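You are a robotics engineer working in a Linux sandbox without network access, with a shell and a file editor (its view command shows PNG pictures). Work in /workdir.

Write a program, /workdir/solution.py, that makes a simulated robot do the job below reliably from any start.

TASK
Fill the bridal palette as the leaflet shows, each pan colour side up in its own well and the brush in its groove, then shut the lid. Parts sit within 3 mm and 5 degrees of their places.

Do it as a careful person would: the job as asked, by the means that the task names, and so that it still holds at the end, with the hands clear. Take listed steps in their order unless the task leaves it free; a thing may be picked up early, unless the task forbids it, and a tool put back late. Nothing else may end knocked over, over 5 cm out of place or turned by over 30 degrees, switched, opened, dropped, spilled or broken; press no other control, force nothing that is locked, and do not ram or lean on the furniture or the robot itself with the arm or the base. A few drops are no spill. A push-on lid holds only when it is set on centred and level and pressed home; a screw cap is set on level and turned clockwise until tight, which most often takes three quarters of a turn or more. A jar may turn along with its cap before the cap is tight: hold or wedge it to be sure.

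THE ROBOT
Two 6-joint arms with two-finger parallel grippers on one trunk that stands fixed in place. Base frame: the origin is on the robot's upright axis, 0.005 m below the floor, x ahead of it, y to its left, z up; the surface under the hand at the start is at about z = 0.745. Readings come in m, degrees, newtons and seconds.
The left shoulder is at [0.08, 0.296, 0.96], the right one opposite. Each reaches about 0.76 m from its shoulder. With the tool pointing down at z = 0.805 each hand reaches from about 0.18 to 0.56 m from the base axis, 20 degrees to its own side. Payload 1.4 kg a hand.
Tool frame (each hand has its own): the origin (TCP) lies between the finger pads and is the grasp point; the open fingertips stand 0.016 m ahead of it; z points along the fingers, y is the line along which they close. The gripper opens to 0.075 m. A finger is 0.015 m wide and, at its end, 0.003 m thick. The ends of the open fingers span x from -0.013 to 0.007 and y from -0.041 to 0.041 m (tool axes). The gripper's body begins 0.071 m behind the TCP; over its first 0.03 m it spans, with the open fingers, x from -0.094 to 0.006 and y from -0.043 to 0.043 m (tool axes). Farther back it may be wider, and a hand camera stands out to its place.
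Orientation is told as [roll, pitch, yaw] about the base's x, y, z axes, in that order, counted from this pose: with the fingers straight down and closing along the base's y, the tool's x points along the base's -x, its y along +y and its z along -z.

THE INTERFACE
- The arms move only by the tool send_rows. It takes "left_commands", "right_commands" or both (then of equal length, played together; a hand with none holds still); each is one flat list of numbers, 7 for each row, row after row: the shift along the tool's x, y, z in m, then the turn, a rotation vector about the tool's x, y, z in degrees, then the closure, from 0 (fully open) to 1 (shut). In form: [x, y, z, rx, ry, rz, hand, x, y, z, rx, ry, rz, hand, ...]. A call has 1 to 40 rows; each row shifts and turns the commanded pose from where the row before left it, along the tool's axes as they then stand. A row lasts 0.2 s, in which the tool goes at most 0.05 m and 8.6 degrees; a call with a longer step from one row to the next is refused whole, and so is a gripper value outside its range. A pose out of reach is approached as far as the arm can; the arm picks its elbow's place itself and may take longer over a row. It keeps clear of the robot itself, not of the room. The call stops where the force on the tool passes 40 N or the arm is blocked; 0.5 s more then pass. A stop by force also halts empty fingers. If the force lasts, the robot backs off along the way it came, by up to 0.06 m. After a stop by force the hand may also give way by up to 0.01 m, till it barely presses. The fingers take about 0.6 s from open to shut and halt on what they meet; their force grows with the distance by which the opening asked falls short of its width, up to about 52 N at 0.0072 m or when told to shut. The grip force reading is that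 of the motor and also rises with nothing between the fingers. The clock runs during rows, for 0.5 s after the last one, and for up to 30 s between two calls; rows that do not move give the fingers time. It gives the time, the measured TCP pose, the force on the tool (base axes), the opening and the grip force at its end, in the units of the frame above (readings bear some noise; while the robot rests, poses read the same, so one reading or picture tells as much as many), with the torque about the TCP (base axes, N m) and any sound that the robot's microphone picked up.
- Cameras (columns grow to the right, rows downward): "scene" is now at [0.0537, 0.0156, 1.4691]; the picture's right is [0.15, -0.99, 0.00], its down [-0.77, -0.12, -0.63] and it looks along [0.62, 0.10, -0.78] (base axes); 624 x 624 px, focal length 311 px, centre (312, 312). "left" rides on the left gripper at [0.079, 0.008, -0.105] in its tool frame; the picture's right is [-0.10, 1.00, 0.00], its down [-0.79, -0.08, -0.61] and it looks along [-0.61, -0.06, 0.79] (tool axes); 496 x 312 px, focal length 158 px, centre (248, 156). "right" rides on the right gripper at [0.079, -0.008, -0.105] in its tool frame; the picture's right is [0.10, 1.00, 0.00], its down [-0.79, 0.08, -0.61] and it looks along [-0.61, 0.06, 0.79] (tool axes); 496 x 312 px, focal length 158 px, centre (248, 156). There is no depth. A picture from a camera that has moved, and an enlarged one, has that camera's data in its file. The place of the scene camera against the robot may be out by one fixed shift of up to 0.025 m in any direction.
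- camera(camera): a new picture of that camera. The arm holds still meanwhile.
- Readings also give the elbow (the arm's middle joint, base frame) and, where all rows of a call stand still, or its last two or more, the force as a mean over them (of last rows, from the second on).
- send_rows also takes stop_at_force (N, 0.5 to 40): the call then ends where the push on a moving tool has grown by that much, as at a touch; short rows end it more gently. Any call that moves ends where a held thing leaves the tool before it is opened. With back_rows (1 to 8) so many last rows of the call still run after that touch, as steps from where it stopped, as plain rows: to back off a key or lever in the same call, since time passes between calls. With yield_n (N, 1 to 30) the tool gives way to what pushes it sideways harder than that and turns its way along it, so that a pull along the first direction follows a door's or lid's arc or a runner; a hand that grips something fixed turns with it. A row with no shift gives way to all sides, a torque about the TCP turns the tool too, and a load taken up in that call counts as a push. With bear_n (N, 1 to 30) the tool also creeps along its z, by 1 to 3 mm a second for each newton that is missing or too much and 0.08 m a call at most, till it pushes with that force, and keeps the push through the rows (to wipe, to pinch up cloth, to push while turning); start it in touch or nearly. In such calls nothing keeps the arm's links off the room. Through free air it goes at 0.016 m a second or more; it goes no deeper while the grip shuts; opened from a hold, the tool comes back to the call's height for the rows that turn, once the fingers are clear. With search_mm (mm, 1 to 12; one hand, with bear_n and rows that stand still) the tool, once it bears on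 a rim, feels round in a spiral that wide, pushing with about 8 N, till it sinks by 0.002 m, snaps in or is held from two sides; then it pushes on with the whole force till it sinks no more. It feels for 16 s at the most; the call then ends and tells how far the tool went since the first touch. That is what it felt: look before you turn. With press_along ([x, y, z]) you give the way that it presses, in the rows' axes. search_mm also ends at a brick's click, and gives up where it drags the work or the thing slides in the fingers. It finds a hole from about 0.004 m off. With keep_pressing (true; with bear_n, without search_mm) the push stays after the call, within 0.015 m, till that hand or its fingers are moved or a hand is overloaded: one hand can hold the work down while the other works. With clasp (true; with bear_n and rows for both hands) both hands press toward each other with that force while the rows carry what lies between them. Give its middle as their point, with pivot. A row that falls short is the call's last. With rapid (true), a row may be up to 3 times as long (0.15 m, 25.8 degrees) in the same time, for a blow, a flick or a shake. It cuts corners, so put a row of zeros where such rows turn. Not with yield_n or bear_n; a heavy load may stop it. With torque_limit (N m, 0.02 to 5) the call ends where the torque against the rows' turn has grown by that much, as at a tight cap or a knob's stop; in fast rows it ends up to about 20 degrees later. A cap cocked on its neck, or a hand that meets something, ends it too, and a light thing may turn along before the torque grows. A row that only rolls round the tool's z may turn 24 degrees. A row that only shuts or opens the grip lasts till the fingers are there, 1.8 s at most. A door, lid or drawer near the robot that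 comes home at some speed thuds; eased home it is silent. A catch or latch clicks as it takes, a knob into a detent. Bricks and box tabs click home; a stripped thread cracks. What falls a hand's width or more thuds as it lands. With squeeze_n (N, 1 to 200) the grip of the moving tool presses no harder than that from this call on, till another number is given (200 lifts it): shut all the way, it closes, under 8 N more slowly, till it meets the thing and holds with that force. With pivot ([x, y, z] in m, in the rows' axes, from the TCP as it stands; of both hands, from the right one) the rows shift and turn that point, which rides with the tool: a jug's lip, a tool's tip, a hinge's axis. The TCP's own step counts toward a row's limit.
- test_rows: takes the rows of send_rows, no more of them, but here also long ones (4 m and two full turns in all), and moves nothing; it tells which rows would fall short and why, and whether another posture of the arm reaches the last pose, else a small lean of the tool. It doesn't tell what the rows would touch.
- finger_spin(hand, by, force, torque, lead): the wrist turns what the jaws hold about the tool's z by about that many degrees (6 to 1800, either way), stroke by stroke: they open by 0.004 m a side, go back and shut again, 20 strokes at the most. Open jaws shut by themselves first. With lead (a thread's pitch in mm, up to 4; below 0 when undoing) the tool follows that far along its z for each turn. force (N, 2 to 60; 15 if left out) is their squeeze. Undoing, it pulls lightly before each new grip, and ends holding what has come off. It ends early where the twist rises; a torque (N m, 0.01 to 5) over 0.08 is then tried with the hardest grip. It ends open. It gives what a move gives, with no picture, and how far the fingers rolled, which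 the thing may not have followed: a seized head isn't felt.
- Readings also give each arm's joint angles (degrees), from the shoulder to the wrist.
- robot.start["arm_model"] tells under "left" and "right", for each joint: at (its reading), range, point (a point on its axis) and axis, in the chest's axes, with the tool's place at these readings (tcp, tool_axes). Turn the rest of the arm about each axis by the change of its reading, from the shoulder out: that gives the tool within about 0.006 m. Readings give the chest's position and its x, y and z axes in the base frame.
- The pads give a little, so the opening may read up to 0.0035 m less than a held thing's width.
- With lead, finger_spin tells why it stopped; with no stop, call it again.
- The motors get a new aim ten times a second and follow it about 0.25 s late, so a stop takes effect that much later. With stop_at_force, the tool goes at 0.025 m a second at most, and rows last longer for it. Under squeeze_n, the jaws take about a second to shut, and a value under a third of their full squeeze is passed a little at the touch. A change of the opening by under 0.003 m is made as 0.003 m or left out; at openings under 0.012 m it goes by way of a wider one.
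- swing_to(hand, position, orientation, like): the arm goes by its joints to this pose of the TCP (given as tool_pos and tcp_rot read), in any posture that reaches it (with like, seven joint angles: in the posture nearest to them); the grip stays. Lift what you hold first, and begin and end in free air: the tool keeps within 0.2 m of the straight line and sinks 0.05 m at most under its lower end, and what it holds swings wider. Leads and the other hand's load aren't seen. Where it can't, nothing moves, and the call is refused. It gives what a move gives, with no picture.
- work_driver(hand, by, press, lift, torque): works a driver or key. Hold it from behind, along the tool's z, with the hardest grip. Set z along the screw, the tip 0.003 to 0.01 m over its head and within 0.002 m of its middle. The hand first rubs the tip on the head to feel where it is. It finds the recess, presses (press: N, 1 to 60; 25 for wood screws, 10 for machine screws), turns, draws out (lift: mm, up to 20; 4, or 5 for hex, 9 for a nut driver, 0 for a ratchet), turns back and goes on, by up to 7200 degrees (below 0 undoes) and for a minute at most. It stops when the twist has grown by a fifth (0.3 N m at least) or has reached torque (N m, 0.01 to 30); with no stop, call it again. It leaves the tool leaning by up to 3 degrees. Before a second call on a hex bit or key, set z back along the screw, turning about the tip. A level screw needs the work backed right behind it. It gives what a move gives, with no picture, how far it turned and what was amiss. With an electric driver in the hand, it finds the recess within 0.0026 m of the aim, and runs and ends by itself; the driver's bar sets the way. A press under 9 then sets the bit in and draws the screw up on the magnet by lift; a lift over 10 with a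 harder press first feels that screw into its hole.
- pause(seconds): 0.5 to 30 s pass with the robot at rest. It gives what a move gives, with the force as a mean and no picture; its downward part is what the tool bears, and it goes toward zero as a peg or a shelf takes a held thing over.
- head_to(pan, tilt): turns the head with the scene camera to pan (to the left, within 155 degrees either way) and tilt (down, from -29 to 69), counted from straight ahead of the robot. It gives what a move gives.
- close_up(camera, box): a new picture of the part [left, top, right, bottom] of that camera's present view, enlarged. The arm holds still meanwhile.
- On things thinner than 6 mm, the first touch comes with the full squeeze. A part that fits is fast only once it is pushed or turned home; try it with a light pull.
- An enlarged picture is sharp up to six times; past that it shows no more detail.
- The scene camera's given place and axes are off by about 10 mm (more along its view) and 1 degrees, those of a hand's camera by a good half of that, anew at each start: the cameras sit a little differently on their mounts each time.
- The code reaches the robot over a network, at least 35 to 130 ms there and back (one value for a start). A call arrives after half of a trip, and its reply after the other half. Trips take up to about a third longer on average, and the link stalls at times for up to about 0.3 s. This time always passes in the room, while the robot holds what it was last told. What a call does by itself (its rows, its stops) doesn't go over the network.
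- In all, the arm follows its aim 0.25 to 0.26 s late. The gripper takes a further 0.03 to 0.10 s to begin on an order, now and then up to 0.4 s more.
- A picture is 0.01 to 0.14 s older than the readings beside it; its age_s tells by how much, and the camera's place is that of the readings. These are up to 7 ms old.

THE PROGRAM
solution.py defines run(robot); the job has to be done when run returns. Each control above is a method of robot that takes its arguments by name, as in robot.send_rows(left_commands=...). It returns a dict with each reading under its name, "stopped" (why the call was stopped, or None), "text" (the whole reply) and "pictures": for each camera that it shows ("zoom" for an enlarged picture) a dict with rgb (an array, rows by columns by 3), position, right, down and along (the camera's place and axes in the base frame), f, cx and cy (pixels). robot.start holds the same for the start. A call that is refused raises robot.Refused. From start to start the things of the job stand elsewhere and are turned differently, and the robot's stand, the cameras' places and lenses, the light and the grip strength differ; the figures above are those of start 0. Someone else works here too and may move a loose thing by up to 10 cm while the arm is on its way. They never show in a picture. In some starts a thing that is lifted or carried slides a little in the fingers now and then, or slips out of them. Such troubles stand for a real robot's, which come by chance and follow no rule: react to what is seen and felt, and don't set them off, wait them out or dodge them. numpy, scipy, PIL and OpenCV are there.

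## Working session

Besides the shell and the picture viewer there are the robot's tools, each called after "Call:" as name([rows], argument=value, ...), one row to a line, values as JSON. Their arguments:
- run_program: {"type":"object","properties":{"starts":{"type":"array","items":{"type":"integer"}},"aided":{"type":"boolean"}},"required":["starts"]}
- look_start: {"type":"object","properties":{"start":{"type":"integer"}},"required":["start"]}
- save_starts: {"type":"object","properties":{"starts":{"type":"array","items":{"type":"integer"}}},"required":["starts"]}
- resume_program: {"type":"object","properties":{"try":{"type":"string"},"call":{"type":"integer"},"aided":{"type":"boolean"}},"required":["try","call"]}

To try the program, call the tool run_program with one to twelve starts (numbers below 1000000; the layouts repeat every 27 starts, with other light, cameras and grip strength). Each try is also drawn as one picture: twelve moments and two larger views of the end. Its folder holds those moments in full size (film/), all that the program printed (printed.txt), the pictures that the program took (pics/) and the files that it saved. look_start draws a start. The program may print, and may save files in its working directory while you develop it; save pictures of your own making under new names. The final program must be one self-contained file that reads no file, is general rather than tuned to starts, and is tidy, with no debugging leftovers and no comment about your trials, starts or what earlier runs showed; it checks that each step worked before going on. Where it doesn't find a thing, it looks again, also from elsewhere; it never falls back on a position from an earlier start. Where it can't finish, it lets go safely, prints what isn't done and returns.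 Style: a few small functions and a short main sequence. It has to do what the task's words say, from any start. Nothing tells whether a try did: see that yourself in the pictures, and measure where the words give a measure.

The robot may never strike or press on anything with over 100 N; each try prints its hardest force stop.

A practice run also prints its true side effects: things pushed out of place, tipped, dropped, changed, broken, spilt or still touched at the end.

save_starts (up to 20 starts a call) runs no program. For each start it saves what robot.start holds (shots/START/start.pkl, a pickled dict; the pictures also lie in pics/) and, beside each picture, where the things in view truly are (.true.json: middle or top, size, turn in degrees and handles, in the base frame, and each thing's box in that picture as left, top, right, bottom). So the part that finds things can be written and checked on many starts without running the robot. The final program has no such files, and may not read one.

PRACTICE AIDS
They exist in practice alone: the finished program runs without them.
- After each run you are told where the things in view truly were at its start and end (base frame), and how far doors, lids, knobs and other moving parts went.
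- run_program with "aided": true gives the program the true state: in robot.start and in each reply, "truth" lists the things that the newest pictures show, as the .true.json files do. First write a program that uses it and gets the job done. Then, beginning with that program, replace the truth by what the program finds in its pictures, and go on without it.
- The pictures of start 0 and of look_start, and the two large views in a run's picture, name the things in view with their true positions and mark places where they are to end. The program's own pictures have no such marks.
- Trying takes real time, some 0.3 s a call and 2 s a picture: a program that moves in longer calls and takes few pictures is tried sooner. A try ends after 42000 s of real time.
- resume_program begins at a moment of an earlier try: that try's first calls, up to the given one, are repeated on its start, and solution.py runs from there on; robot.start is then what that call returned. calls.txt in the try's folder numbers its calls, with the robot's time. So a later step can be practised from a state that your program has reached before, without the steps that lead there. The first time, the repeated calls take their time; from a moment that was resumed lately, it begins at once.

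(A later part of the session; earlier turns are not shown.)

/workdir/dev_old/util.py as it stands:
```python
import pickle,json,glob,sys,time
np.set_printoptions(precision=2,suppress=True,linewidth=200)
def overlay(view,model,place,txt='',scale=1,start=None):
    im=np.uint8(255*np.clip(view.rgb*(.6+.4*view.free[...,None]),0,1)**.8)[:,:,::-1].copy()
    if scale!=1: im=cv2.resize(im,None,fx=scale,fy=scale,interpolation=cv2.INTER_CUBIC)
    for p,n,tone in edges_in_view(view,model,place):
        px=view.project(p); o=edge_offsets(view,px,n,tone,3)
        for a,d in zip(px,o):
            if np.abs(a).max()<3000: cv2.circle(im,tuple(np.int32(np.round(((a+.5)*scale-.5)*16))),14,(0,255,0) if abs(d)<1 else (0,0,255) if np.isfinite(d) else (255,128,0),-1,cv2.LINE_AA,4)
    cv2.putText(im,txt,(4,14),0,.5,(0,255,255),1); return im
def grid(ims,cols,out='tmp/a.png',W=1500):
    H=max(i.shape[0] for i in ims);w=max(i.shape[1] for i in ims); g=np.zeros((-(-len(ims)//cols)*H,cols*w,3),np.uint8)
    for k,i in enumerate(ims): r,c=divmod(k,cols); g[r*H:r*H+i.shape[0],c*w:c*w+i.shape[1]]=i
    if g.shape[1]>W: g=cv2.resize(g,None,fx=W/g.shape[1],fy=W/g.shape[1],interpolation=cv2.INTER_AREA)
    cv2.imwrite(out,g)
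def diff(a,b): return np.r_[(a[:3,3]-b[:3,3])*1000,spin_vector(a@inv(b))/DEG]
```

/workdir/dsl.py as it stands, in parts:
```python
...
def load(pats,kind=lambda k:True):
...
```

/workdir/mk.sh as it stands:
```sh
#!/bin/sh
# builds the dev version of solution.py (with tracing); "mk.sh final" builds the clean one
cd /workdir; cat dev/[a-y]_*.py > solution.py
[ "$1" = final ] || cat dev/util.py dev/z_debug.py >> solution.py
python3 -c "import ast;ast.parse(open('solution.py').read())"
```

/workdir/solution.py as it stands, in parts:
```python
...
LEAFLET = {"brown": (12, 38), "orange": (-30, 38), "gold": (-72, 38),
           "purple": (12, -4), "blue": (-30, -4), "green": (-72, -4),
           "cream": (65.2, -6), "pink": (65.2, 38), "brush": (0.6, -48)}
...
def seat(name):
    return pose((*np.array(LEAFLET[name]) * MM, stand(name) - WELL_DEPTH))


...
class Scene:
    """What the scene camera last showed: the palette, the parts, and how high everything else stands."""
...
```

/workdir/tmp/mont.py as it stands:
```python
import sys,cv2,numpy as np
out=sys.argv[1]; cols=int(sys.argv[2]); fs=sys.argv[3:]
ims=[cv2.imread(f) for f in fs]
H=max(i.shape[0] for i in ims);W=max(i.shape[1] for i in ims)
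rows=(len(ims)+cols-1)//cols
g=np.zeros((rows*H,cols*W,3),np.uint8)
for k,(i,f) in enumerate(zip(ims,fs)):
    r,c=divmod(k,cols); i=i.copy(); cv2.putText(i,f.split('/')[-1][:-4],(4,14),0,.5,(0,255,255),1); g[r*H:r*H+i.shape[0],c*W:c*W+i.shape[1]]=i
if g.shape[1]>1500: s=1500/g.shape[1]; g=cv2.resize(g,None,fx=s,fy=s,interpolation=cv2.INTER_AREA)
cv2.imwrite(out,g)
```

View /workdir/tmp/a.png

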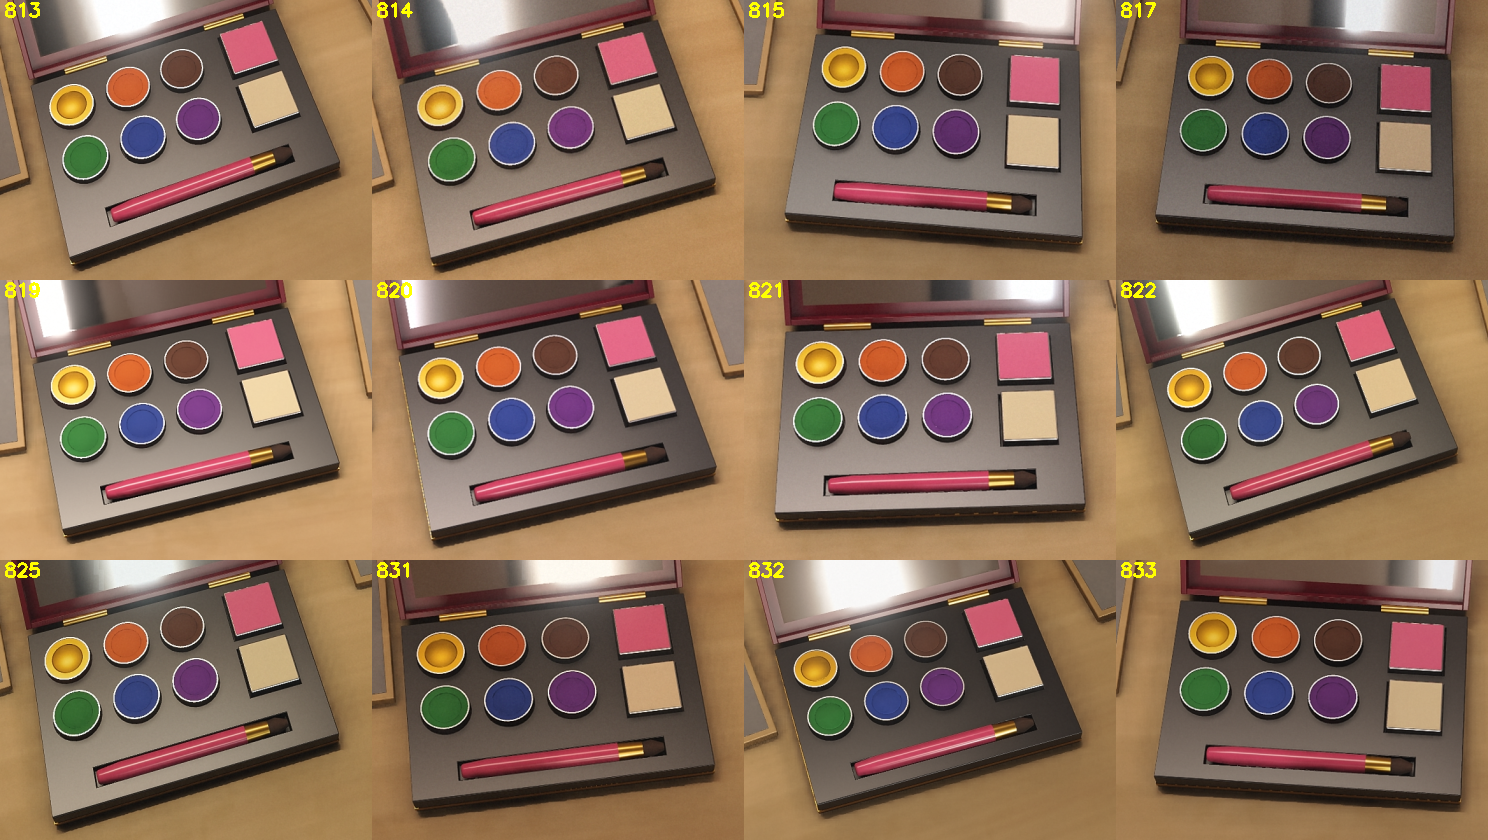

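View /workdir/runs/035_start817/film.png

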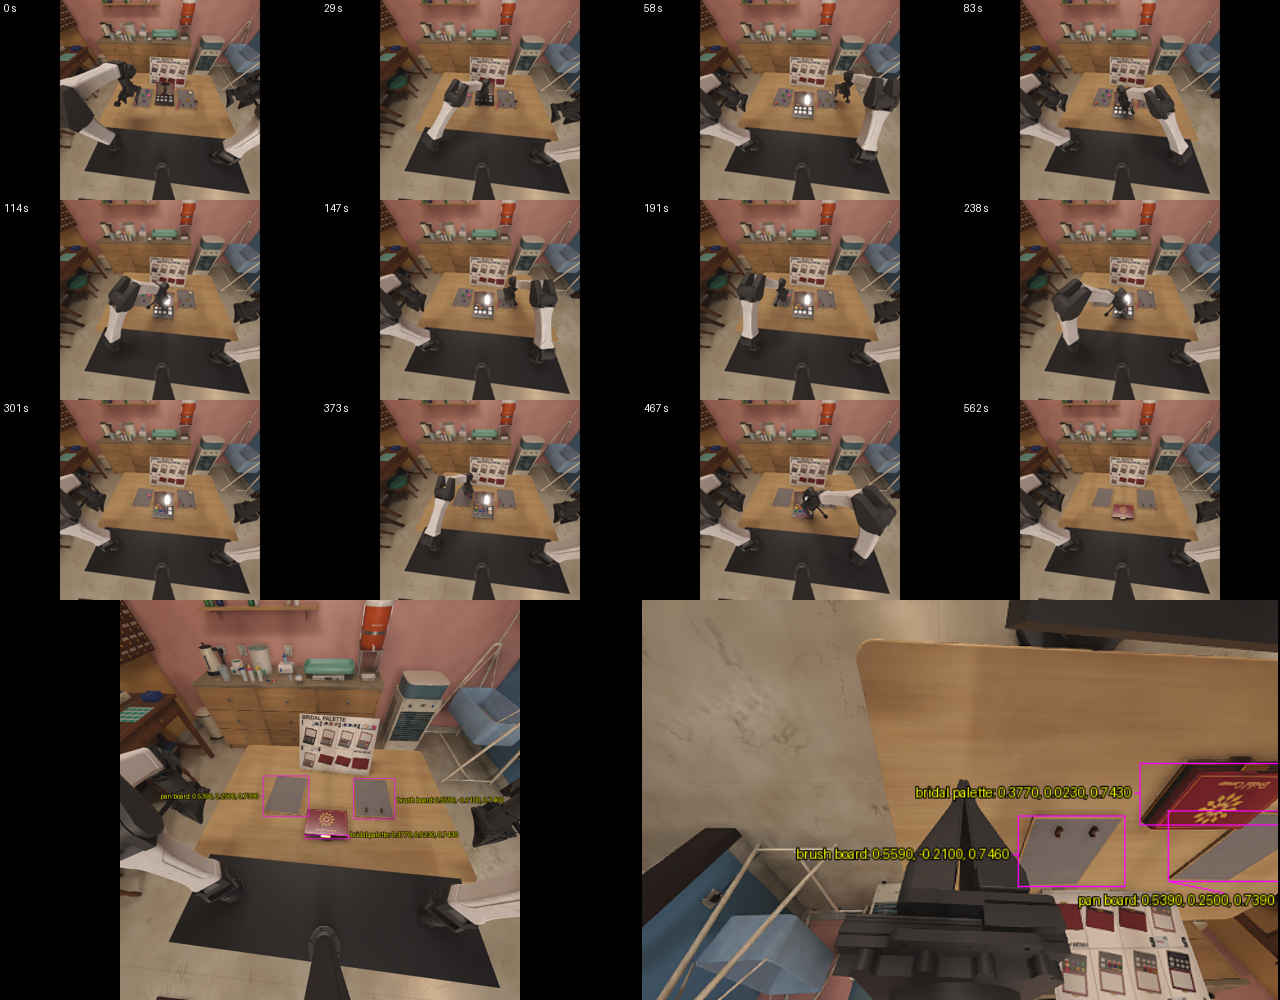

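Call:
run_program(starts=[810,811,812,816,818,823,826,828,830,834,835,836])

```text
start 810: the program ran to its end; ended at 577 s after 418 calls; force stops 0; side effects: none; picture: runs/036_start810/film.png
truly, at the start (base frame, m): bridal palette middle [0.478, 0.057, 0.758], turned -78.0 degrees; eyeshadow pan middle [0.494, -0.151, 0.764], turned 118.0 degrees; eyeshadow pan middle [0.377, 0.271, 0.764], turned -7.0 degrees; eyeshadow pan middle [0.489, -0.086, 0.764], turned 84.0 degrees; eyeshadow pan middle [0.417, 0.196, 0.764], turned 32.0 degrees; eyeshadow pan middle [0.535, 0.327, 0.764], turned -83.0 degrees; eyeshadow pan middle [0.448, 0.319, 0.764], turned 84.0 degrees; blusher pan middle [0.53, 0.23, 0.764], turned 84.0 degrees; highlighter pan middle [0.573, -0.15, 0.764], turned -55.0 degrees; eyeshadow brush middle [0.658, -0.271, 0.756], turned 9.0 degrees; pan board middle [0.466, 0.273, 0.754], turned -83.0 degrees; brush board middle [0.52, -0.173, 0.76], turned -83.0 degrees; palette lid middle [0.6, 0.083, 0.808], turned to 135.0 degrees (shut 0.0, open 135.0)
truly, at the end (base frame, m): bridal palette middle [0.385, 0.043, 0.758], turned -88.0 degrees; eyeshadow pan middle [0.421, 0.116, 0.766], turned 149.0 degrees; eyeshadow pan middle [0.422, 0.074, 0.766], turned -44.0 degrees; eyeshadow pan middle [0.423, 0.032, 0.766], turned 35.0 degrees; eyeshadow pan middle [0.378, 0.115, 0.766], turned 14.0 degrees; eyeshadow pan middle [0.38, 0.072, 0.766], turned -130.0 degrees; eyeshadow pan middle [0.381, 0.03, 0.766], turned 47.0 degrees; blusher pan middle [0.425, -0.022, 0.766], turned 92.0 degrees; highlighter pan middle [0.381, -0.022, 0.766], turned -88.0 degrees; eyeshadow brush middle [0.337, 0.04, 0.766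], turned -88.0 degrees; pan board middle [0.466, 0.273, 0.754], turned -83.0 degrees; brush board middle [0.52, -0.173, 0.76], turned -83.0 degrees
truly, parts that move: palette lid turns from 0 (shut) to 135 (open) degrees: 135 at the start, -0 to 135 on the way, -0 at the end
The palette is filled and its lid is shut.

start 811: the program ran to its end; ended at 627 s after 452 calls; force stops 0; side effects: none; picture: runs/036_start811/film.png
truly, at the start (base frame, m): bridal palette middle [0.464, 0.073, 0.738], turned -90.0 degrees; eyeshadow pan middle [0.422, -0.1, 0.744], turned 166.0 degrees; eyeshadow pan middle [0.455, 0.299, 0.744], turned -177.0 degrees; eyeshadow pan middle [0.49, -0.154, 0.744], turned -165.0 degrees; eyeshadow pan middle [0.396, 0.267, 0.744], turned -49.0 degrees; eyeshadow pan middle [0.565, 0.248, 0.744], turned 45.0 degrees; eyeshadow pan middle [0.402, 0.215, 0.744], turned -84.0 degrees; blusher pan middle [0.46, 0.354, 0.744], turned -18.0 degrees; highlighter pan middle [0.624, -0.071, 0.744], turned -121.0 degrees; eyeshadow brush middle [0.514, -0.274, 0.736], turned 171.0 degrees; pan board middle [0.48, 0.296, 0.734], turned -84.0 degrees; brush board middle [0.531, -0.151, 0.741], turned -84.0 degrees; palette lid middle [0.588, 0.073, 0.788], turned to 135.0 degrees (shut 0.0, open 135.0)
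truly, at the end (base frame, m): bridal palette middle [0.369, 0.046, 0.738], turned -80.0 degrees; eyeshadow pan middle [0.395, 0.123, 0.746], turned -122.0 degrees; eyeshadow pan middle [0.402, 0.082, 0.746], turned 122.0 degrees; eyeshadow pan middle [0.409, 0.04, 0.746], turned -145.0 degrees; eyeshadow pan middle [0.353, 0.116, 0.746], turned -80.0 degrees; eyeshadow pan middle [0.361, 0.075, 0.746], turned 5.0 degrees; eyeshadow pan middle [0.368, 0.034, 0.746], turned -63.0 degrees; blusher pan middle [0.418, -0.013, 0.746], turned 10.0 degrees; highlighter pan middle [0.374, -0.019, 0.746], turned -80.0 degrees; eyeshadow brush middle [0.321, 0.038, 0.746], turned -80.0 degrees; pan board middle [0.48, 0.296, 0.734], turned -84.0 degrees
truly, parts that move: palette lid turns from 0 (shut) to 135 (open) degrees: 135 at the start, -0 to 135 on the way, -0 at the end
The palette is filled and its lid is shut.

start 812: the program ran to its end; ended at 622 s after 420 calls; force stops 0; side effects: none; picture: runs/036_start812/film.png
truly, at the start (base frame, m): bridal palette middle [0.55, -0.003, 0.74], turned -88.0 degrees; eyeshadow pan middle [0.69, -0.223, 0.746], turned 65.0 degrees; eyeshadow pan middle [0.63, 0.277, 0.746], turned -179.0 degrees; eyeshadow pan middle [0.522, -0.33, 0.746], turned 71.0 degrees; eyeshadow pan middle [0.577, 0.146, 0.746], turned -150.0 degrees; eyeshadow pan middle [0.555, 0.257, 0.746], turned -70.0 degrees; eyeshadow pan middle [0.512, 0.146, 0.746], turned -47.0 degrees; blusher pan middle [0.663, 0.192, 0.746], turned -16.0 degrees; highlighter pan middle [0.605, -0.261, 0.746], turned 72.0 degrees; eyeshadow brush middle [0.537, -0.215, 0.746], turned 87.0 degrees; brush board middle [0.594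, -0.241, 0.742], turned -92.0 degrees
truly, at the end (base frame, m): bridal palette middle [0.369, 0.0, 0.74], turned -89.0 degrees; eyeshadow pan middle [0.405, 0.073, 0.748], turned 72.0 degrees; eyeshadow pan middle [0.406, -0.011, 0.748], turned 97.0 degrees; eyeshadow pan middle [0.363, 0.072, 0.748], turned -158.0 degrees; eyeshadow pan middle [0.365, -0.011, 0.748], turned -38.0 degrees; highlighter pan middle [0.365, -0.065, 0.748], turned 91.0 degrees; eyeshadow brush middle [0.321, -0.001, 0.748], turned -89.0 degrees
truly, parts that move: palette lid turns from 0 (shut) to 135 (open) degrees: 135 at the start, -0 to 135 on the way, -0 at the end
The palette is filled and its lid is shut.

start 816: the program ran to its end; ended at 1029 s after 687 calls; force stops 0; side effects: none; picture: runs/036_start816/film.png
truly, at the start (base frame, m): bridal palette middle [0.547, -0.045, 0.75], turned 3.0 degrees; eyeshadow pan middle [0.651, -0.274, 0.756], turned -143.0 degrees; eyeshadow pan middle [0.528, 0.15, 0.756], turned 14.0 degrees; eyeshadow pan middle [0.558, -0.21, 0.756], turned 5.0 degrees; eyeshadow pan middle [0.483, 0.095, 0.756], turned 176.0 degrees; eyeshadow pan middle [0.563, 0.208, 0.756], turned 104.0 degrees; eyeshadow pan middle [0.459, 0.162, 0.756], turned -77.0 degrees; blusher pan middle [0.606, 0.104, 0.756], turned -91.0 degrees; highlighter pan middle [0.582, -0.292, 0.756], turned 35.0 degrees; eyeshadow brush middle [0.421, -0.202, 0.748], turned 32.0 degrees; brush board middle [0.566, -0.292, 0.752], turned -85.0 degrees
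truly, at the end (base frame, m): bridal palette middle [0.319, -0.045, 0.75], turned -87.0 degrees; eyeshadow pan middle [0.353, 0.03, 0.758], turned -89.0 degrees; eyeshadow pan middle [0.355, -0.012, 0.758], turned -24.0 degrees; eyeshadow pan middle [0.358, -0.055, 0.758], turned 26.0 degrees; eyeshadow pan middle [0.311, 0.027, 0.758], turned 87.0 degrees; eyeshadow pan middle [0.316, -0.057, 0.758], turned -114.0 degrees; blusher pan middle [0.361, -0.108, 0.758], turned -177.0 degrees; highlighter pan middle [0.317, -0.11, 0.758], turned 93.0 degrees; eyeshadow brush middle [0.271, -0.048, 0.757], turned -86.0 degrees; brush board middle [0.566, -0.292, 0.752], turned -85.0 degrees
truly, parts that move: palette lid turns from 0 (shut) to 135 (open) degrees: 135 at the start, -0 to 135 on the way, -0 at the end
Not done: the lid is not shut. Last trouble: the lid is still open.

start 818: the program ran to its end; ended at 624 s after 426 calls; force stops 0; side effects: none; picture: runs/036_start818/film.png
truly, at the start (base frame, m): bridal palette middle [0.487, 0.01, 0.756], turned -89.0 degrees; eyeshadow pan middle [0.616, -0.143, 0.762], turned 36.0 degrees; eyeshadow pan middle [0.425, 0.291, 0.762], turned 108.0 degrees; eyeshadow pan middle [0.648, -0.212, 0.758], turned -168.0 degrees; eyeshadow pan middle [0.58, 0.226, 0.762], turned -103.0 degrees; eyeshadow pan middle [0.488, 0.248, 0.762], turned -136.0 degrees; eyeshadow pan middle [0.493, 0.165, 0.762], turned -48.0 degrees; blusher pan middle [0.574, 0.168, 0.762], turned -10.0 degrees; highlighter pan middle [0.476, -0.326, 0.76], turned 99.0 degrees; eyeshadow brush middle [0.452, -0.282, 0.762], turned -174.0 degrees; pan board middle [0.488, 0.228, 0.752], turned -87.0 degrees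; brush board middle [0.513, -0.221, 0.758], turned -87.0 degrees; palette lid middle [0.611, 0.012, 0.806], turned to 135.0 degrees (shut 0.0, open 135.0); palette leaflet middle [0.754, 0.075, 0.881], turned -91.0 degrees
truly, at the end (base frame, m): bridal palette middle [0.373, 0.0, 0.756], turned -89.0 degrees; eyeshadow pan middle [0.41, 0.073, 0.764], turned 77.0 degrees; eyeshadow pan middle [0.41, 0.03, 0.764], turned 56.0 degrees; eyeshadow pan middle [0.411, -0.012, 0.764], turned -73.0 degrees; eyeshadow pan middle [0.368, 0.072, 0.764], turned -133.0 degrees; eyeshadow pan middle [0.368, 0.03, 0.764], turned -174.0 degrees; eyeshadow pan middle [0.369, -0.012, 0.764], turned -85.0 degrees; blusher pan middle [0.412, -0.065, 0.764], turned 1.0 degrees; highlighter pan middle [0.368, -0.065, 0.764], turned 91.0 degrees; eyeshadow brush middle [0.325, -0.002, 0.764], turned -89.0 degrees; pan board middle [0.488, 0.228, 0.752], turned -87.0 degrees; brush board middle [0.513, -0.221, 0.758], turned -87.0 degrees
truly, parts that move: palette lid turns from 0 (shut) to 135 (open) degrees: 135 at the start, -0 to 135 on the way, -0 at the end
The palette is filled and its lid is shut.

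start 823: the program ran to its end; ended at 681 s after 477 calls; force stops 0; side effects: none; picture: runs/036_start823/film.png
truly, at the start (base frame, m): bridal palette middle [0.476, -0.097, 0.757], turned -100.0 degrees; eyeshadow pan middle [0.408, -0.261, 0.763], turned 98.0 degrees; eyeshadow pan middle [0.551, 0.13, 0.763], turned -93.0 degrees; eyeshadow pan middle [0.528, -0.414, 0.763], turned 64.0 degrees; eyeshadow pan middle [0.62, 0.15, 0.763], turned 165.0 degrees; eyeshadow pan middle [0.566, 0.182, 0.763], turned -139.0 degrees; eyeshadow pan middle [0.531, 0.05, 0.763], turned 26.0 degrees; blusher pan middle [0.452, 0.158, 0.763], turned -132.0 degrees; highlighter pan middle [0.452, -0.399, 0.763], turned 31.0 degrees; eyeshadow brush middle [0.606, -0.335, 0.763], turned 83.0 degrees; brush board middle [0.484, -0.331, 0.76], turned -96.0 degrees
truly, at the end (base frame, m): bridal palette middle [0.373, -0.083, 0.757], turned -93.0 degrees; eyeshadow pan middle [0.412, -0.054, 0.765], turned -123.0 degrees; eyeshadow pan middle [0.368, -0.094, 0.765], turned 46.0 degrees; blusher pan middle [0.408, -0.149, 0.765], turned 177.0 degrees; eyeshadow brush middle [0.324, -0.082, 0.765], turned -93.0 degrees; brush board middle [0.484, -0.331, 0.76], turned -96.0 degrees; palette lid middle [0.372, -0.083, 0.776], turned to -0.0 degrees (shut 0.0, open 135.0)
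truly, parts that move: palette lid turns from 0 (shut) to 135 (open) degrees: 135 at the start, -0 to 135 on the way, -0 at the end
The palette is filled and its lid is shut.

start 826: the program ran to its end; ended at 630 s after 460 calls; force stops 0; side effects: none; picture: runs/036_start826/film.png
truly, at the start (base frame, m): bridal palette middle [0.516, -0.091, 0.744], turned -92.0 degrees; eyeshadow pan middle [0.411, -0.289, 0.749], turned -175.0 degrees; eyeshadow pan middle [0.521, 0.128, 0.75], turned -176.0 degrees; eyeshadow pan middle [0.499, -0.264, 0.75], turned -55.0 degrees; eyeshadow pan middle [0.464, 0.151, 0.75], turned 64.0 degrees; eyeshadow pan middle [0.578, 0.194, 0.75], turned -109.0 degrees; eyeshadow pan middle [0.52, 0.182, 0.75], turned -174.0 degrees; blusher pan middle [0.576, 0.062, 0.75], turned 39.0 degrees; highlighter pan middle [0.654, -0.291, 0.75], turned -66.0 degrees; eyeshadow brush middle [0.501, -0.408, 0.75], turned 61.0 degrees; brush board middle [0.543, -0.324, 0.746], turned -85.0 degrees
truly, at the end (base frame, m): bridal palette middle [0.374, -0.089, 0.744], turned -90.0 degrees; eyeshadow pan middle [0.411, -0.059, 0.752], turned -166.0 degrees; eyeshadow pan middle [0.37, -0.017, 0.752], turned 42.0 degrees; eyeshadow pan middle [0.37, -0.059, 0.752], turned -150.0 degrees; eyeshadow pan middle [0.37, -0.101, 0.752], turned 146.0 degrees; blusher pan middle [0.412, -0.154, 0.752], turned 0.0 degrees; brush board middle [0.543, -0.324, 0.746], turned -85.0 degrees; palette lid middle [0.373, -0.089, 0.762], turned to -0.0 degrees (shut 0.0, open 135.0)
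truly, parts that move: palette lid turns from 0 (shut) to 135 (open) degrees: 135 at the start, -0 to 135 on the way, -0 at the end
The palette is filled and its lid is shut.

start 828: the program ran to its end; ended at 606 s after 429 calls; force stops 0; side effects: none; picture: runs/036_start828/film.png
truly, at the start (base frame, m): bridal palette middle [0.566, -0.016, 0.741], turned -96.0 degrees; eyeshadow pan middle [0.689, -0.332, 0.745], turned -101.0 degrees; eyeshadow pan middle [0.471, 0.263, 0.747], turned -175.0 degrees; eyeshadow pan middle [0.548, -0.331, 0.747], turned 74.0 degrees; eyeshadow pan middle [0.558, 0.211, 0.747], turned 131.0 degrees; eyeshadow pan middle [0.589, 0.272, 0.747], turned 29.0 degrees; eyeshadow pan middle [0.501, 0.198, 0.747], turned 42.0 degrees; blusher pan middle [0.624, 0.169, 0.747], turned 112.0 degrees; highlighter pan middle [0.599, -0.325, 0.747], turned -1.0 degrees; eyeshadow brush middle [0.621, -0.233, 0.747], turned 1.0 degrees; brush board middle [0.582, -0.238, 0.744], turned -87.0 degrees
truly, at the end (base frame, m): bridal palette middle [0.371, -0.011, 0.741], turned -91.0 degrees; eyeshadow pan middle [0.409, 0.06, 0.749], turned -47.0 degrees; eyeshadow pan middle [0.409, 0.019, 0.749], turned 144.0 degrees; eyeshadow pan middle [0.367, 0.061, 0.749], turned 97.0 degrees; eyeshadow pan middle [0.366, -0.023, 0.749], turned 6.0 degrees; blusher pan middle [0.408, -0.076, 0.749], turned 179.0 degrees; highlighter pan middle [0.364, -0.076, 0.749], turned 0.0 degrees; eyeshadow brush middle [0.322, -0.011, 0.749], turned -91.0 degrees
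truly, parts that move: palette lid turns from 0 (shut) to 135 (open) degrees: 135 at the start, 0 to 135 on the way, 0 at the end
The palette is filled and its lid is shut.

start 830: the program ran to its end; ended at 496 s after 362 calls; force stops 0; side effects: none; picture: runs/036_start830/film.png
truly, at the start (base frame, m): bridal palette middle [0.492, 0.047, 0.74], turned -90.0 degrees; eyeshadow pan middle [0.573, -0.258, 0.746], turned 0.0 degrees; eyeshadow pan middle [0.586, 0.275, 0.746], turned 134.0 degrees; eyeshadow pan middle [0.504, -0.124, 0.746], turned -157.0 degrees; eyeshadow pan middle [0.526, 0.218, 0.746], turned -99.0 degrees; eyeshadow pan middle [0.443, 0.239, 0.746], turned -145.0 degrees; eyeshadow pan middle [0.483, 0.344, 0.746], turned -153.0 degrees; blusher pan middle [0.593, 0.211, 0.746], turned 111.0 degrees; highlighter pan middle [0.554, -0.189, 0.746], turned -141.0 degrees; eyeshadow brush middle [0.459, -0.18, 0.754], turned -84.0 degrees; pan board middle [0.502, 0.282, 0.736], turned -85.0 degrees; palette lid middle [0.616, 0.048, 0.79], turned to 135.0 degrees (shut 0.0, open 135.0); brush board middle [0.55, -0.172, 0.742], turned -84.0 degrees
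truly, at the end (base frame, m): bridal palette middle [0.386, 0.03, 0.74], turned -88.0 degrees; eyeshadow pan middle [0.422, 0.103, 0.748], turned 52.0 degrees; eyeshadow pan middle [0.424, 0.061, 0.748], turned 122.0 degrees; eyeshadow pan middle [0.425, 0.019, 0.748], turned -157.0 degrees; eyeshadow pan middle [0.38, 0.102, 0.748], turned -127.0 degrees; eyeshadow pan middle [0.381, 0.06, 0.748], turned -179.0 degrees; eyeshadow pan middle [0.383, 0.018, 0.748], turned 179.0 degrees; blusher pan middle [0.426, -0.034, 0.748], turned 92.0 degrees; highlighter pan middle [0.382, -0.035, 0.748], turned -179.0 degrees; eyeshadow brush middle [0.338, 0.028, 0.747], turned -88.0 degrees; pan board middle [0.502, 0.282, 0.736], turned -85.0 degrees
truly, parts that move: palette lid turns from 0 (shut) to 135 (open) degrees: 135 at the start, -0 to 135 on the way, -0 at the end
The palette is filled and its lid is shut.

start 834: the program ran to its end; ended at 602 s after 441 calls; force stops 0; side effects: none; picture: runs/036_start834/film.png
truly, at the start (base frame, m): bridal palette middle [0.486, -0.006, 0.747], turned -83.0 degrees; eyeshadow pan middle [0.426, -0.297, 0.753], turned -25.0 degrees; eyeshadow pan middle [0.464, 0.268, 0.753], turned -96.0 degrees; eyeshadow pan middle [0.605, -0.275, 0.753], turned -102.0 degrees; eyeshadow pan middle [0.499, 0.184, 0.753], turned -2.0 degrees; eyeshadow pan middle [0.609, 0.253, 0.753], turned -96.0 degrees; eyeshadow pan middle [0.533, 0.236, 0.753], turned -15.0 degrees; blusher pan middle [0.563, 0.142, 0.753], turned 39.0 degrees; highlighter pan middle [0.494, -0.235, 0.753], turned 124.0 degrees; eyeshadow brush middle [0.33, -0.171, 0.745], turned -125.0 degrees; brush board middle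 [0.491, -0.24, 0.749], turned -101.0 degrees; pan board middle [0.53, 0.216, 0.743], turned -96.0 degrees; palette lid middle [0.609, 0.009, 0.797], turned to 135.0 degrees (shut 0.0, open 135.0)
truly, at the end (base frame, m): bridal palette middle [0.387, -0.002, 0.747], turned -91.0 degrees; eyeshadow pan middle [0.426, 0.069, 0.755], turned 41.0 degrees; eyeshadow pan middle [0.426, 0.027, 0.755], turned -136.0 degrees; eyeshadow pan middle [0.425, -0.015, 0.755], turned -67.0 degrees; eyeshadow pan middle [0.384, 0.07, 0.755], turned -22.0 degrees; eyeshadow pan middle [0.384, 0.027, 0.755], turned -136.0 degrees; eyeshadow pan middle [0.383, -0.014, 0.755], turned -56.0 degrees; blusher pan middle [0.424, -0.068, 0.755], turned -91.0 degrees; highlighter pan middle [0.379, -0.068, 0.755], turned 89.0 degrees; eyeshadow brush middle [0.339, -0.003, 0.755], turned -91.0 degrees; brush board middle [0.491, -0.24, 0.749], turned -101.0 degrees; pan board middle [0.53, 0.216, 0.743], turned -96.0 degrees
truly, parts that move: palette lid turns from 0 (shut) to 135 (open) degrees: 135 at the start, -0 to 135 on the way, -0 at the end
The palette is filled and its lid is shut.

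start 835: the program ran to its end; ended at 576 s after 391 calls; force stops 1, the hardest at 40 N; side effects: none; picture: runs/036_start835/film.png
truly, at the start (base frame, m): bridal palette middle [0.498, -0.045, 0.758], turned -91.0 degrees; eyeshadow pan middle [0.584, -0.301, 0.764], turned -105.0 degrees; eyeshadow pan middle [0.597, 0.129, 0.764], turned -89.0 degrees; eyeshadow pan middle [0.508, -0.311, 0.764], turned -32.0 degrees; eyeshadow pan middle [0.519, 0.192, 0.764], turned -155.0 degrees; eyeshadow pan middle [0.577, 0.257, 0.764], turned 26.0 degrees; eyeshadow pan middle [0.446, 0.17, 0.764], turned -101.0 degrees; blusher pan middle [0.591, 0.191, 0.764], turned 174.0 degrees; highlighter pan middle [0.385, -0.168, 0.761], turned 178.0 degrees; eyeshadow brush middle [0.403, -0.241, 0.763], turned 147.0 degrees; brush board middle [0.503, -0.279, 0.76], turned -99.0 degrees
truly, at the end (base frame, m): bridal palette middle [0.365, -0.01, 0.758], turned -90.0 degrees; eyeshadow pan middle [0.402, 0.063, 0.766], turned -54.0 degrees; eyeshadow pan middle [0.403, -0.022, 0.766], turned -3.0 degrees; eyeshadow pan middle [0.361, 0.062, 0.766], turned 178.0 degrees; eyeshadow pan middle [0.361, -0.022, 0.766], turned -131.0 degrees; highlighter pan middle [0.359, -0.075, 0.766], turned -180.0 degrees; brush board middle [0.503, -0.279, 0.76], turned -99.0 degrees; pan board middle [0.523, 0.2, 0.754], turned -101.0 degrees
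truly, parts that move: palette lid turns from 0 (shut) to 135 (open) degrees: 135 at the start, -0 to 135 on the way, -0 at the end
The palette is filled and its lid is shut.

start 836: the program ran to its end; ended at 622 s after 421 calls; force stops 0; side effects: none; picture: runs/036_start836/film.png
truly, at the start (base frame, m): bridal palette middle [0.47, 0.031, 0.755], turned -81.0 degrees; eyeshadow pan middle [0.553, -0.28, 0.761], turned -108.0 degrees; eyeshadow pan middle [0.371, 0.302, 0.761], turned -107.0 degrees; eyeshadow pan middle [0.462, -0.225, 0.761], turned 70.0 degrees; eyeshadow pan middle [0.481, 0.227, 0.761], turned 48.0 degrees; eyeshadow pan middle [0.51, 0.297, 0.761], turned 172.0 degrees; eyeshadow pan middle [0.406, 0.235, 0.761], turned 75.0 degrees; blusher pan middle [0.537, 0.218, 0.761], turned -91.0 degrees; highlighter pan middle [0.659, -0.188, 0.758], turned 136.0 degrees; eyeshadow brush middle [0.437, -0.088, 0.752], turned -179.0 degrees; pan board middle [0.458, 0.256, 0.751], turned -85.0 degrees; palette lid middle [0.592, 0.05, 0.805], turned to 135.0 degrees (shut 0.0, open 135.0); brush board middle [0.522, -0.193, 0.757], turned -83.0 degrees
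truly, at the end (base frame, m): bridal palette middle [0.384, 0.047, 0.755], turned -90.0 degrees; eyeshadow pan middle [0.423, 0.119, 0.763], turned -68.0 degrees; eyeshadow pan middle [0.422, 0.077, 0.763], turned -125.0 degrees; eyeshadow pan middle [0.422, 0.035, 0.763], turned 75.0 degrees; eyeshadow pan middle [0.38, 0.119, 0.763], turned 30.0 degrees; eyeshadow pan middle [0.381, 0.077, 0.763], turned 132.0 degrees; eyeshadow pan middle [0.38, 0.035, 0.763], turned 56.0 degrees; blusher pan middle [0.422, -0.018, 0.763], turned -90.0 degrees; eyeshadow brush middle [0.336, 0.048, 0.762], turned -91.0 degrees; pan board middle [0.458, 0.256, 0.751], turned -85.0 degrees; brush board middle [0.522, -0.193, 0.757], turned -83.0 degrees
truly, parts that move: palette lid turns from 0 (shut) to 135 (open) degrees: 135 at the start, -0 to 135 on the way, -0 at the end
The palette is filled and its lid is shut.
```

```bash
cd /workdir; rm -f tmp/a.png; python3 - <<'EOF'
import glob,json,re
d='runs/036_start816'
calls=[l.split() for l in open(d+'/calls.txt')]
cu=[int(c[0]) for c in calls if c[-1]=='close_up']
ps=sorted(glob.glob(d+'/pics/*_zoom.png'),key=lambda f:int(f.split('/')[-1].split('_')[0]))
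m=dict(zip(cu,ps))
sc={i:json.load(open(p[:-3]+'json'))['position'][2]>1.3 for i,p in m.items()}
print(' '.join((c[0]+':' if int(c[0])%10==0 else '')+({'send_rows':'r','swing_to':'W'}.get(c[-1]) or ('S' if sc.get(int(c[0])) else 'h')) for c in calls[500:]))
last=max(i for i in cu if not sc[i])
sel=[m[i] for i in cu if i>last-22][:16]
open('tmp/sel.txt','w').write(' '.join(sel[:15]+ps[-1:]))
EOF
python3 tmp/mont.py tmp/a.png 6 $(cat tmp/sel.txt)
```

```text
r h r h r r r r r 510:W S S S r h r h r r 520:r r r r W r W S S S 530:r h r h r r r r r W 540:r W S S S r h r h r 550:r r r r W S S S r h 560:r h r r r r r r h r 570:r r r r W r r r W S 580:r r r r r r r W S S 590:S S S S S r r r W S 600:S S S S S S r r r W 610:S S S S S S S r r r 620:W S S S S S S S r r 630:r W S S S S S S S r 640:r r W S S S S S S S 650:r r r W S S S S S S 660:S r r r W S S S S S 670:S S r r r W S S S S 680:S S S r r r W S
```

View /workdir/tmp/a.png

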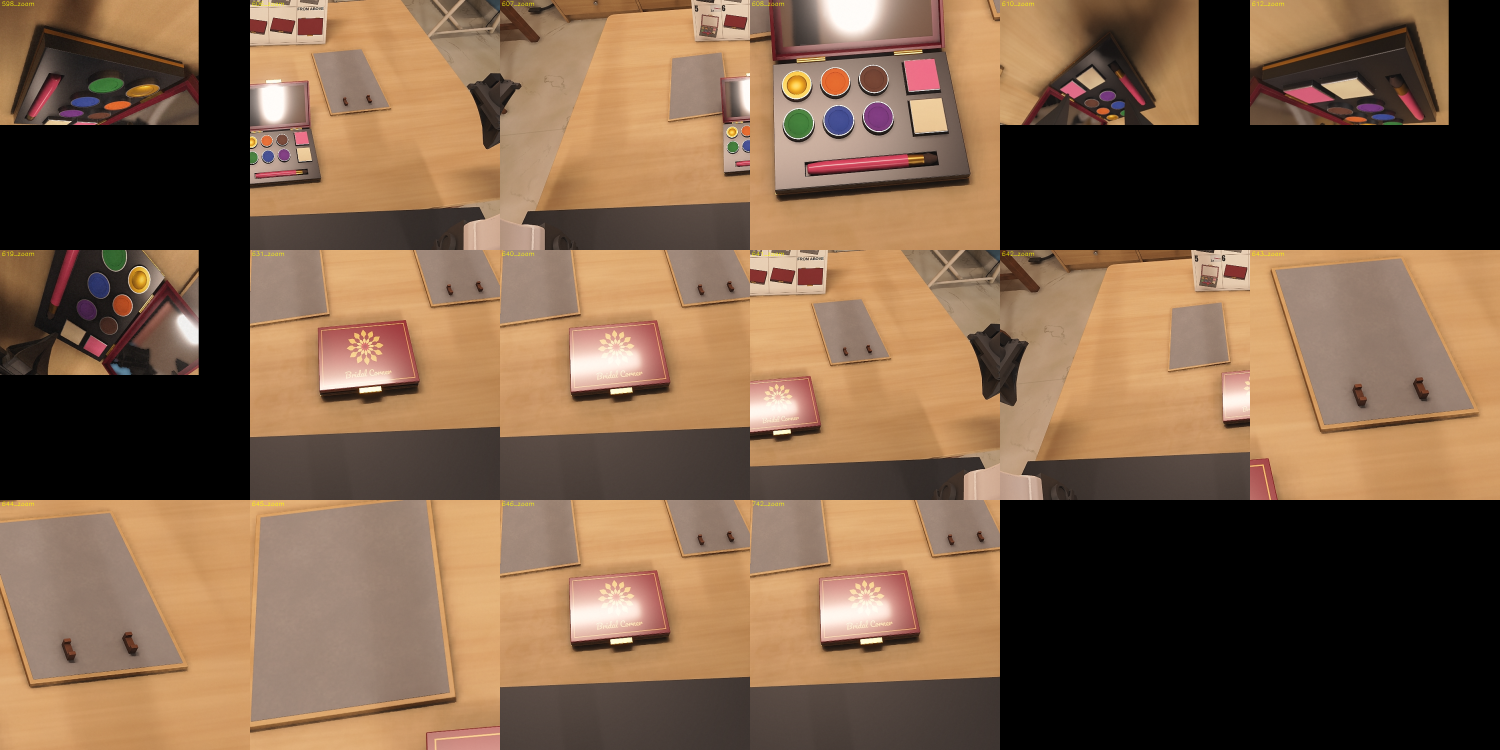

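```bash
cd /workdir; cat tmp/lids.py | head -30; cat dsl.py | head -20; cat runs/036_start816/pics/640_zoom.json; echo; python3 - <<'EOF'
import glob,json,re
d='runs/036_start816'
calls=[l.split() for l in open(d+'/calls.txt')]
cu=[int(c[0]) for c in calls if c[-1]=='close_up']
ps=sorted(glob.glob(d+'/pics/*_zoom.png'),key=lambda f:int(f.split('/')[-1].split('_')[0]))
m=dict(zip(cu,ps))
sc={i:json.load(open(p[:-3]+'json'))['position'][2]>1.3 for i,p in m.items()}
print(''.join((' '+c[0]+':' if c[-1]=='swing_to' else '')+({'send_rows':'r','swing_to':''}.get(c[-1],'S' if sc.get(int(c[0])) else 'h')) for c in calls[:590] if c[0].isdigit()))
EOF
ls runs/036_start816/pics | head -8
```

```text
import sys; sys.path.insert(0,'.')
exec(open('dsl.py').read())
def pic(r): p=dict(r['pictures']['zoom']); p['rgb']=cv2.imdecode(p['rgb'],1); return p
ims=[]
for d in sorted(glob.glob('runs/01[45]_*')):
    L=[l for l in open(d+'/trace.txt') if 'lid score' in l]
    if not L: continue
    s,rec=pickle.load(open(d+'/rec.pkl','rb'))
    class R: start=s
    sc=Scene(R)
    for l in (L[0],L[-1]):
        i=int(l[1:l.index(']')]); p=pic(rec[i-1][2]); v=View(p,camera_pose(p),sc.camera.gains); print(d,l[:70],[x.get('now') for x in rec[i-1][2]['truth'] if x['name']=='palette lid'])
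        w=[x for x in open(d+'/trace.txt') if ' survey ' in x and int(x[1:x.index(']')])<i][-1].split('pal')[1].replace('[',' ').replace(']',' ').replace(',',' ').split()
        sc.palette=level(np.array(w[:3],float),float(w[3])*DEG); sc.look=lambda p:v; tr=print; sc.find_lid()
        ims+= [np.uint8(np.clip(v.rgb,0,1)[:,:,::-1]*255),cv2.cvtColor(np.uint8(likeness(v.rgb,'lid')*255),cv2.COLOR_GRAY2BGR)]
grid(ims,4,W=1400)
import glob
for f in sorted(glob.glob('dev/[a-y]_*.py'))+['dev/util.py']: exec(compile(open(f).read(),f,'exec'))
def load(pats,kind=lambda k:True):
    for pat in pats:
      for d in sorted(glob.glob(pat)):
        s,rec=pickle.load(open(d+'/rec.pkl','rb'))
        for e in pickle.load(open(d+'/ds.pkl','rb')):
            if not kind(e['kind']) or 'zoom' not in rec[e['i']-1][2]['pictures']: continue
            p=dict(rec[e['i']-1][2]['pictures']['zoom']); p['rgb']=cv2.imdecode(p['rgb'],1)
            v=View(p,e['eye'],e['gains']); v.free=np.float32(np.unpackbits(e['free'])[:v.free.size].reshape(v.free.shape))
            e['view']=v; e['tag']=d[5:].replace('start','')+':'+str(e['i']); yield e
{"position": [0.06, -0.0054, 1.4757], "right": [-0.051, -0.9987, 0.0], "down": [-0.7379, 0.0377, -0.6739], "along": [0.673, -0.0343, -0.7389], "f": 815.3, "cx": 257.3, "cy": -42.4, "age_s": 0.101}
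r 2:hrhr 7:hrhr 12:r 14:SSSrhrhrrrrrrrrr 31:SSSrhrhrrrrrrrrrrrr 51:SSSrhrhrrrrrrrrrrrr 71:SSSrhrhrrrrrrrrrrrr 91:SSSrhrhrrrrrrrrrrrr 111:SSSrhrhrhrrhrrrhrhrhhrrrhrhrrrrhhr 146:SSSrhrhrrrhrrrhrrrhrrrhrrrhrhrhhrhrrrrhhr 188:SSSrhrhrhrrrhrrrhrhrhhrrrhrrrrhhr 222:SSSrhrhrhrhrrrhrhrhhrhrrrrhhr 252:SSSrhrhrrhrrrhrrrhrhrrhrrhrrrhrhrrrhrhrhhrrhrrrrhhr 304:SSSrhrhrrrhrrrhrrrhrhrhhrrhrrrrhhr 339:SSSrhrhrrrhrhrrrhrrrhrrrhrhrhhrhrhrhrrrrhhr 383:SSSrhrhrhrrhrrrhrrrhrhrrrhrrrhrrhrrrhrhrhhrhrhrrrrhhr 437:SSSrhrhrrrhrrrhrrrhrrrrrr 463:SSSrhrhrhrrrhrrrhrhrhhrrhrrrrr 494:SSSSSSrhrhrrrrr 510:SSSrhrhrrrrrr 524:r 526:SSSrhrhrrrrr 539:r 541:SSSrhrhrrrrr 554:SSSrhrhrrrrrrhrrrrr 574:rrr 578:Srrrrrrr 587:SSS
000_left.json
000_left.png
000_right.json
000_right.png
000_scene.json
000_scene.png
003_zoom.json
003_zoom.png
```

```bash
cd /workdir; cat > tmp/hack.py <<'EOF'
_si=Scene.__init__
def _i(s,r): _si(s,r); s.filled={n:seat(n) for n in LEAFLET}
Scene.__init__=_i
_r2=run
def run(robot):
    robot.start['pictures']={c:robot.camera(camera=c)['pictures'][c] for c in('scene','left','right')}
    _r2(robot)
EOF
./mk.sh; cat tmp/hack.py >> solution.py; grep -n -E "hold_base|bear|lid" dev/z_debug.py | cut -c1-220
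```

```text
52:_wrap('shut_lid',None,lambda *a:tr('LID'))
90:for _n in('fill_palette','shut_lid','stand_back'): _logged(_n)
91:_wrap('press_lid',lambda r,s,h:tr('NOTE pressed',r))
```

Call:
resume_program(try="036_start816", call=494, aided=true)

```text
start 816: the program ran to its end; ended at 1084 s after 230 calls; force stops 0; side effects: none; picture: runs/037_start816/film.png
truly, at the start (base frame, m): bridal palette middle [0.547, -0.045, 0.75], turned 3.0 degrees; eyeshadow pan middle [0.651, -0.274, 0.756], turned -143.0 degrees; eyeshadow pan middle [0.528, 0.15, 0.756], turned 14.0 degrees; eyeshadow pan middle [0.558, -0.21, 0.756], turned 5.0 degrees; eyeshadow pan middle [0.483, 0.095, 0.756], turned 176.0 degrees; eyeshadow pan middle [0.563, 0.208, 0.756], turned 104.0 degrees; eyeshadow pan middle [0.459, 0.162, 0.756], turned -77.0 degrees; blusher pan middle [0.606, 0.104, 0.756], turned -91.0 degrees; highlighter pan middle [0.582, -0.292, 0.756], turned 35.0 degrees; eyeshadow brush middle [0.421, -0.202, 0.748], turned 32.0 degrees; brush board middle [0.566, -0.292, 0.752], turned -85.0 degrees
truly, at the end (base frame, m): bridal palette middle [0.32, -0.045, 0.75], turned -87.0 degrees; eyeshadow pan middle [0.354, 0.028, 0.758], turned -89.0 degrees; eyeshadow pan middle [0.357, -0.013, 0.758], turned -23.0 degrees; eyeshadow pan middle [0.359, -0.056, 0.758], turned 25.0 degrees; eyeshadow pan middle [0.312, 0.026, 0.758], turned 86.0 degrees; eyeshadow pan middle [0.314, -0.016, 0.758], turned 69.0 degrees; eyeshadow pan middle [0.317, -0.058, 0.758], turned -114.0 degrees; blusher pan middle [0.362, -0.109, 0.758], turned -177.0 degrees; highlighter pan middle [0.317, -0.111, 0.758], turned 92.0 degrees; eyeshadow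 brush middle [0.272, -0.049, 0.758], turned -87.0 degrees; brush board middle [0.566, -0.292, 0.752], turned -85.0 degrees
truly, parts that move: palette lid turns from 0 (shut) to 135 (open) degrees: 135 at the start, -0 to 135 on the way, -0 at the end
Not done: the lid is not shut. Last trouble: the lid is still open.
```

```bash
cd /workdir; cut -c1-210 runs/037_start816/trace.txt | head -60
```

```text
[5] mount left [-0.65  2.18 -0.03]
[10] mount right [-0.14 -3.14  3.27]
[17] survey pal [0.33, -0.053, 0.79] -90.23 missing [] filled 9 [('brush', [0.4, -0.5], 0)] None
[17] LID
[20] survey pal [0.33, -0.053, 0.79] -90.24 missing [] filled 9 [('brush', [0.3, -0.5], 0)] None
[20]   travel left [0.305, 0.017, 0.85] yaw -45 lean 20 strain 0.01
[22]    pal q 0.71 corr [16.4  9.9 27.8  0.4  2.2 -0.5] 
[24]    pal q 0.71 corr [-3.4  1.  -1.5  0.1  0.2  0.3] 
[28] NOTE row 5 (row 5: the arm would meet the robot's body; short by 0.013 m and 3.0 degrees)
[28] TROUBLE the left arm was stopped short
[30] LID
[33] survey pal [0.329, -0.053, 0.79] -90.09 missing [] filled 9 [('brush', [0.3, 0.2], 0)] None
[33]   travel right [0.304, -0.123, 0.85] yaw 45 lean 20 strain 0.24
[35]    pal q 0.63 corr [ -3.1 -30.3  -3.   -2.5   4.9  -3.6] 
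[37]    pal q 0.67 corr [  0.1   5.6 -10.    1.4   1.1  -0.7] 
[42] NOTE row 4 (row 4: the arm would meet the robot's body; short by 0.004 m and 1.0 degrees)
[42] TROUBLE the right arm was stopped short
[46] LID
[49] survey pal [0.332, -0.049, 0.79] -89.91 missing [] filled 9 [('brush', [0.3, 0.2], 0)] None
[49]   travel left [0.307, 0.021, 0.85] yaw -45 lean 20 strain 0.24
[51]    pal q 0.70 corr [-0.2  0.4  1.2  0.4 -0.3 -0.1] 
[53]    pal q 0.74 corr [-3.8  0.6 -3.3 -0.2  0.9  0.2] 
[57] NOTE row 5 (row 5: the arm would meet the robot's body; short by 0.014 m and 3.0 degrees)
[57] TROUBLE the left arm was stopped short
[61] LID
[64] survey pal [0.333, -0.052, 0.79] -89.76 missing [] filled 9 [('brush', [0.3, 0.1], 0)] None
[64]   travel left [0.308, 0.018, 0.85] yaw -45 lean 20 strain 0.24
[66]    pal q 0.69 corr [ 0.5  1.1  1.4  0.3 -0.2 -0.1] 
[68]    pal q 0.78 corr [-4.1 -0.  -3.5 -0.4  0.9  0.1] 
[72] NOTE row 5 (row 5: the arm would meet the robot's body; short by 0.009 m and 2.0 degrees)
[72] TROUBLE the left arm was stopped short
[74] LID
[77] survey pal [0.329, -0.048, 0.79] -89.14 missing [] filled 9 [('brush', [0.2, -0.2], 0)] None
[77]   travel right [0.305, -0.119, 0.85] yaw 46 lean 20 strain 0.97
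[79]    pal q 0.69 corr [ -2.8 -30.1  -5.4   0.    0.1  -0.2] 
[81]    pal q 0.69 corr [ 0.   5.  -7.6  1.3  0.9 -0.5] 
[86] NOTE row 5 (row 5: the arm would meet the robot's body; short by 0.013 m and 3.0 degrees)
[86] TROUBLE the right arm was stopped short
[90] LID
[93] survey pal [0.331, -0.045, 0.79] -89.06 missing [] filled 9 [('brush', [0.2, 0.1], 0)] None
[93]   travel left [0.305, 0.024, 0.85] yaw -44 lean 20 strain 0.26
[95]    pal q 0.68 corr [-0.8 -0.1  1.2  0.2 -0.1  0.5] 
[97]    pal q 0.79 corr [-3.3  1.  -3.7 -0.4  0.9 -0.3] 
[101] NOTE row 5 (row 5: the arm would meet the robot's body; short by 0.018 m and 4.0 degrees)
[101] TROUBLE the left arm was stopped short
[105] LID
[108] survey pal [0.331, -0.045, 0.79] -88.80 missing [] filled 9 [('brush', [0.2, 0.1], 0)] None
[108]   travel left [0.304, 0.024, 0.85] yaw -44 lean 20 strain 0.29
[110]    pal q 0.65 corr [ 0.1  0.9  0.3  0.2 -0.3  0.3] 
[112]    pal q 0.79 corr [-3.7  0.  -3.5 -0.3  1.  -0.2] 
[116] NOTE row 4 (row 4: the arm would meet the robot's body; short by 0.006 m and 1.0 degrees)
[116] TROUBLE the left arm was stopped short
[118] LID
[121] survey pal [0.331, -0.046, 0.79] -88.76 missing [] filled 9 [('brush', [0.2, 0.1], 0)] None
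[121]   travel right [0.307, -0.117, 0.85] yaw 46 lean 20 strain 0.41
[123]    pal q 0.65 corr [ 1.9 -3.4 -1.7 -0.3  0.   0. ] 
[125]    pal q 0.65 corr [-2.3  6.4 -7.5  1.7  1.2 -0.4] 
[129] NOTE row 5 (row 5: the arm would meet the robot's body; short by 0.006 m and 1.0 degrees)
[129] TROUBLE the right arm was stopped short
[133] LID
```

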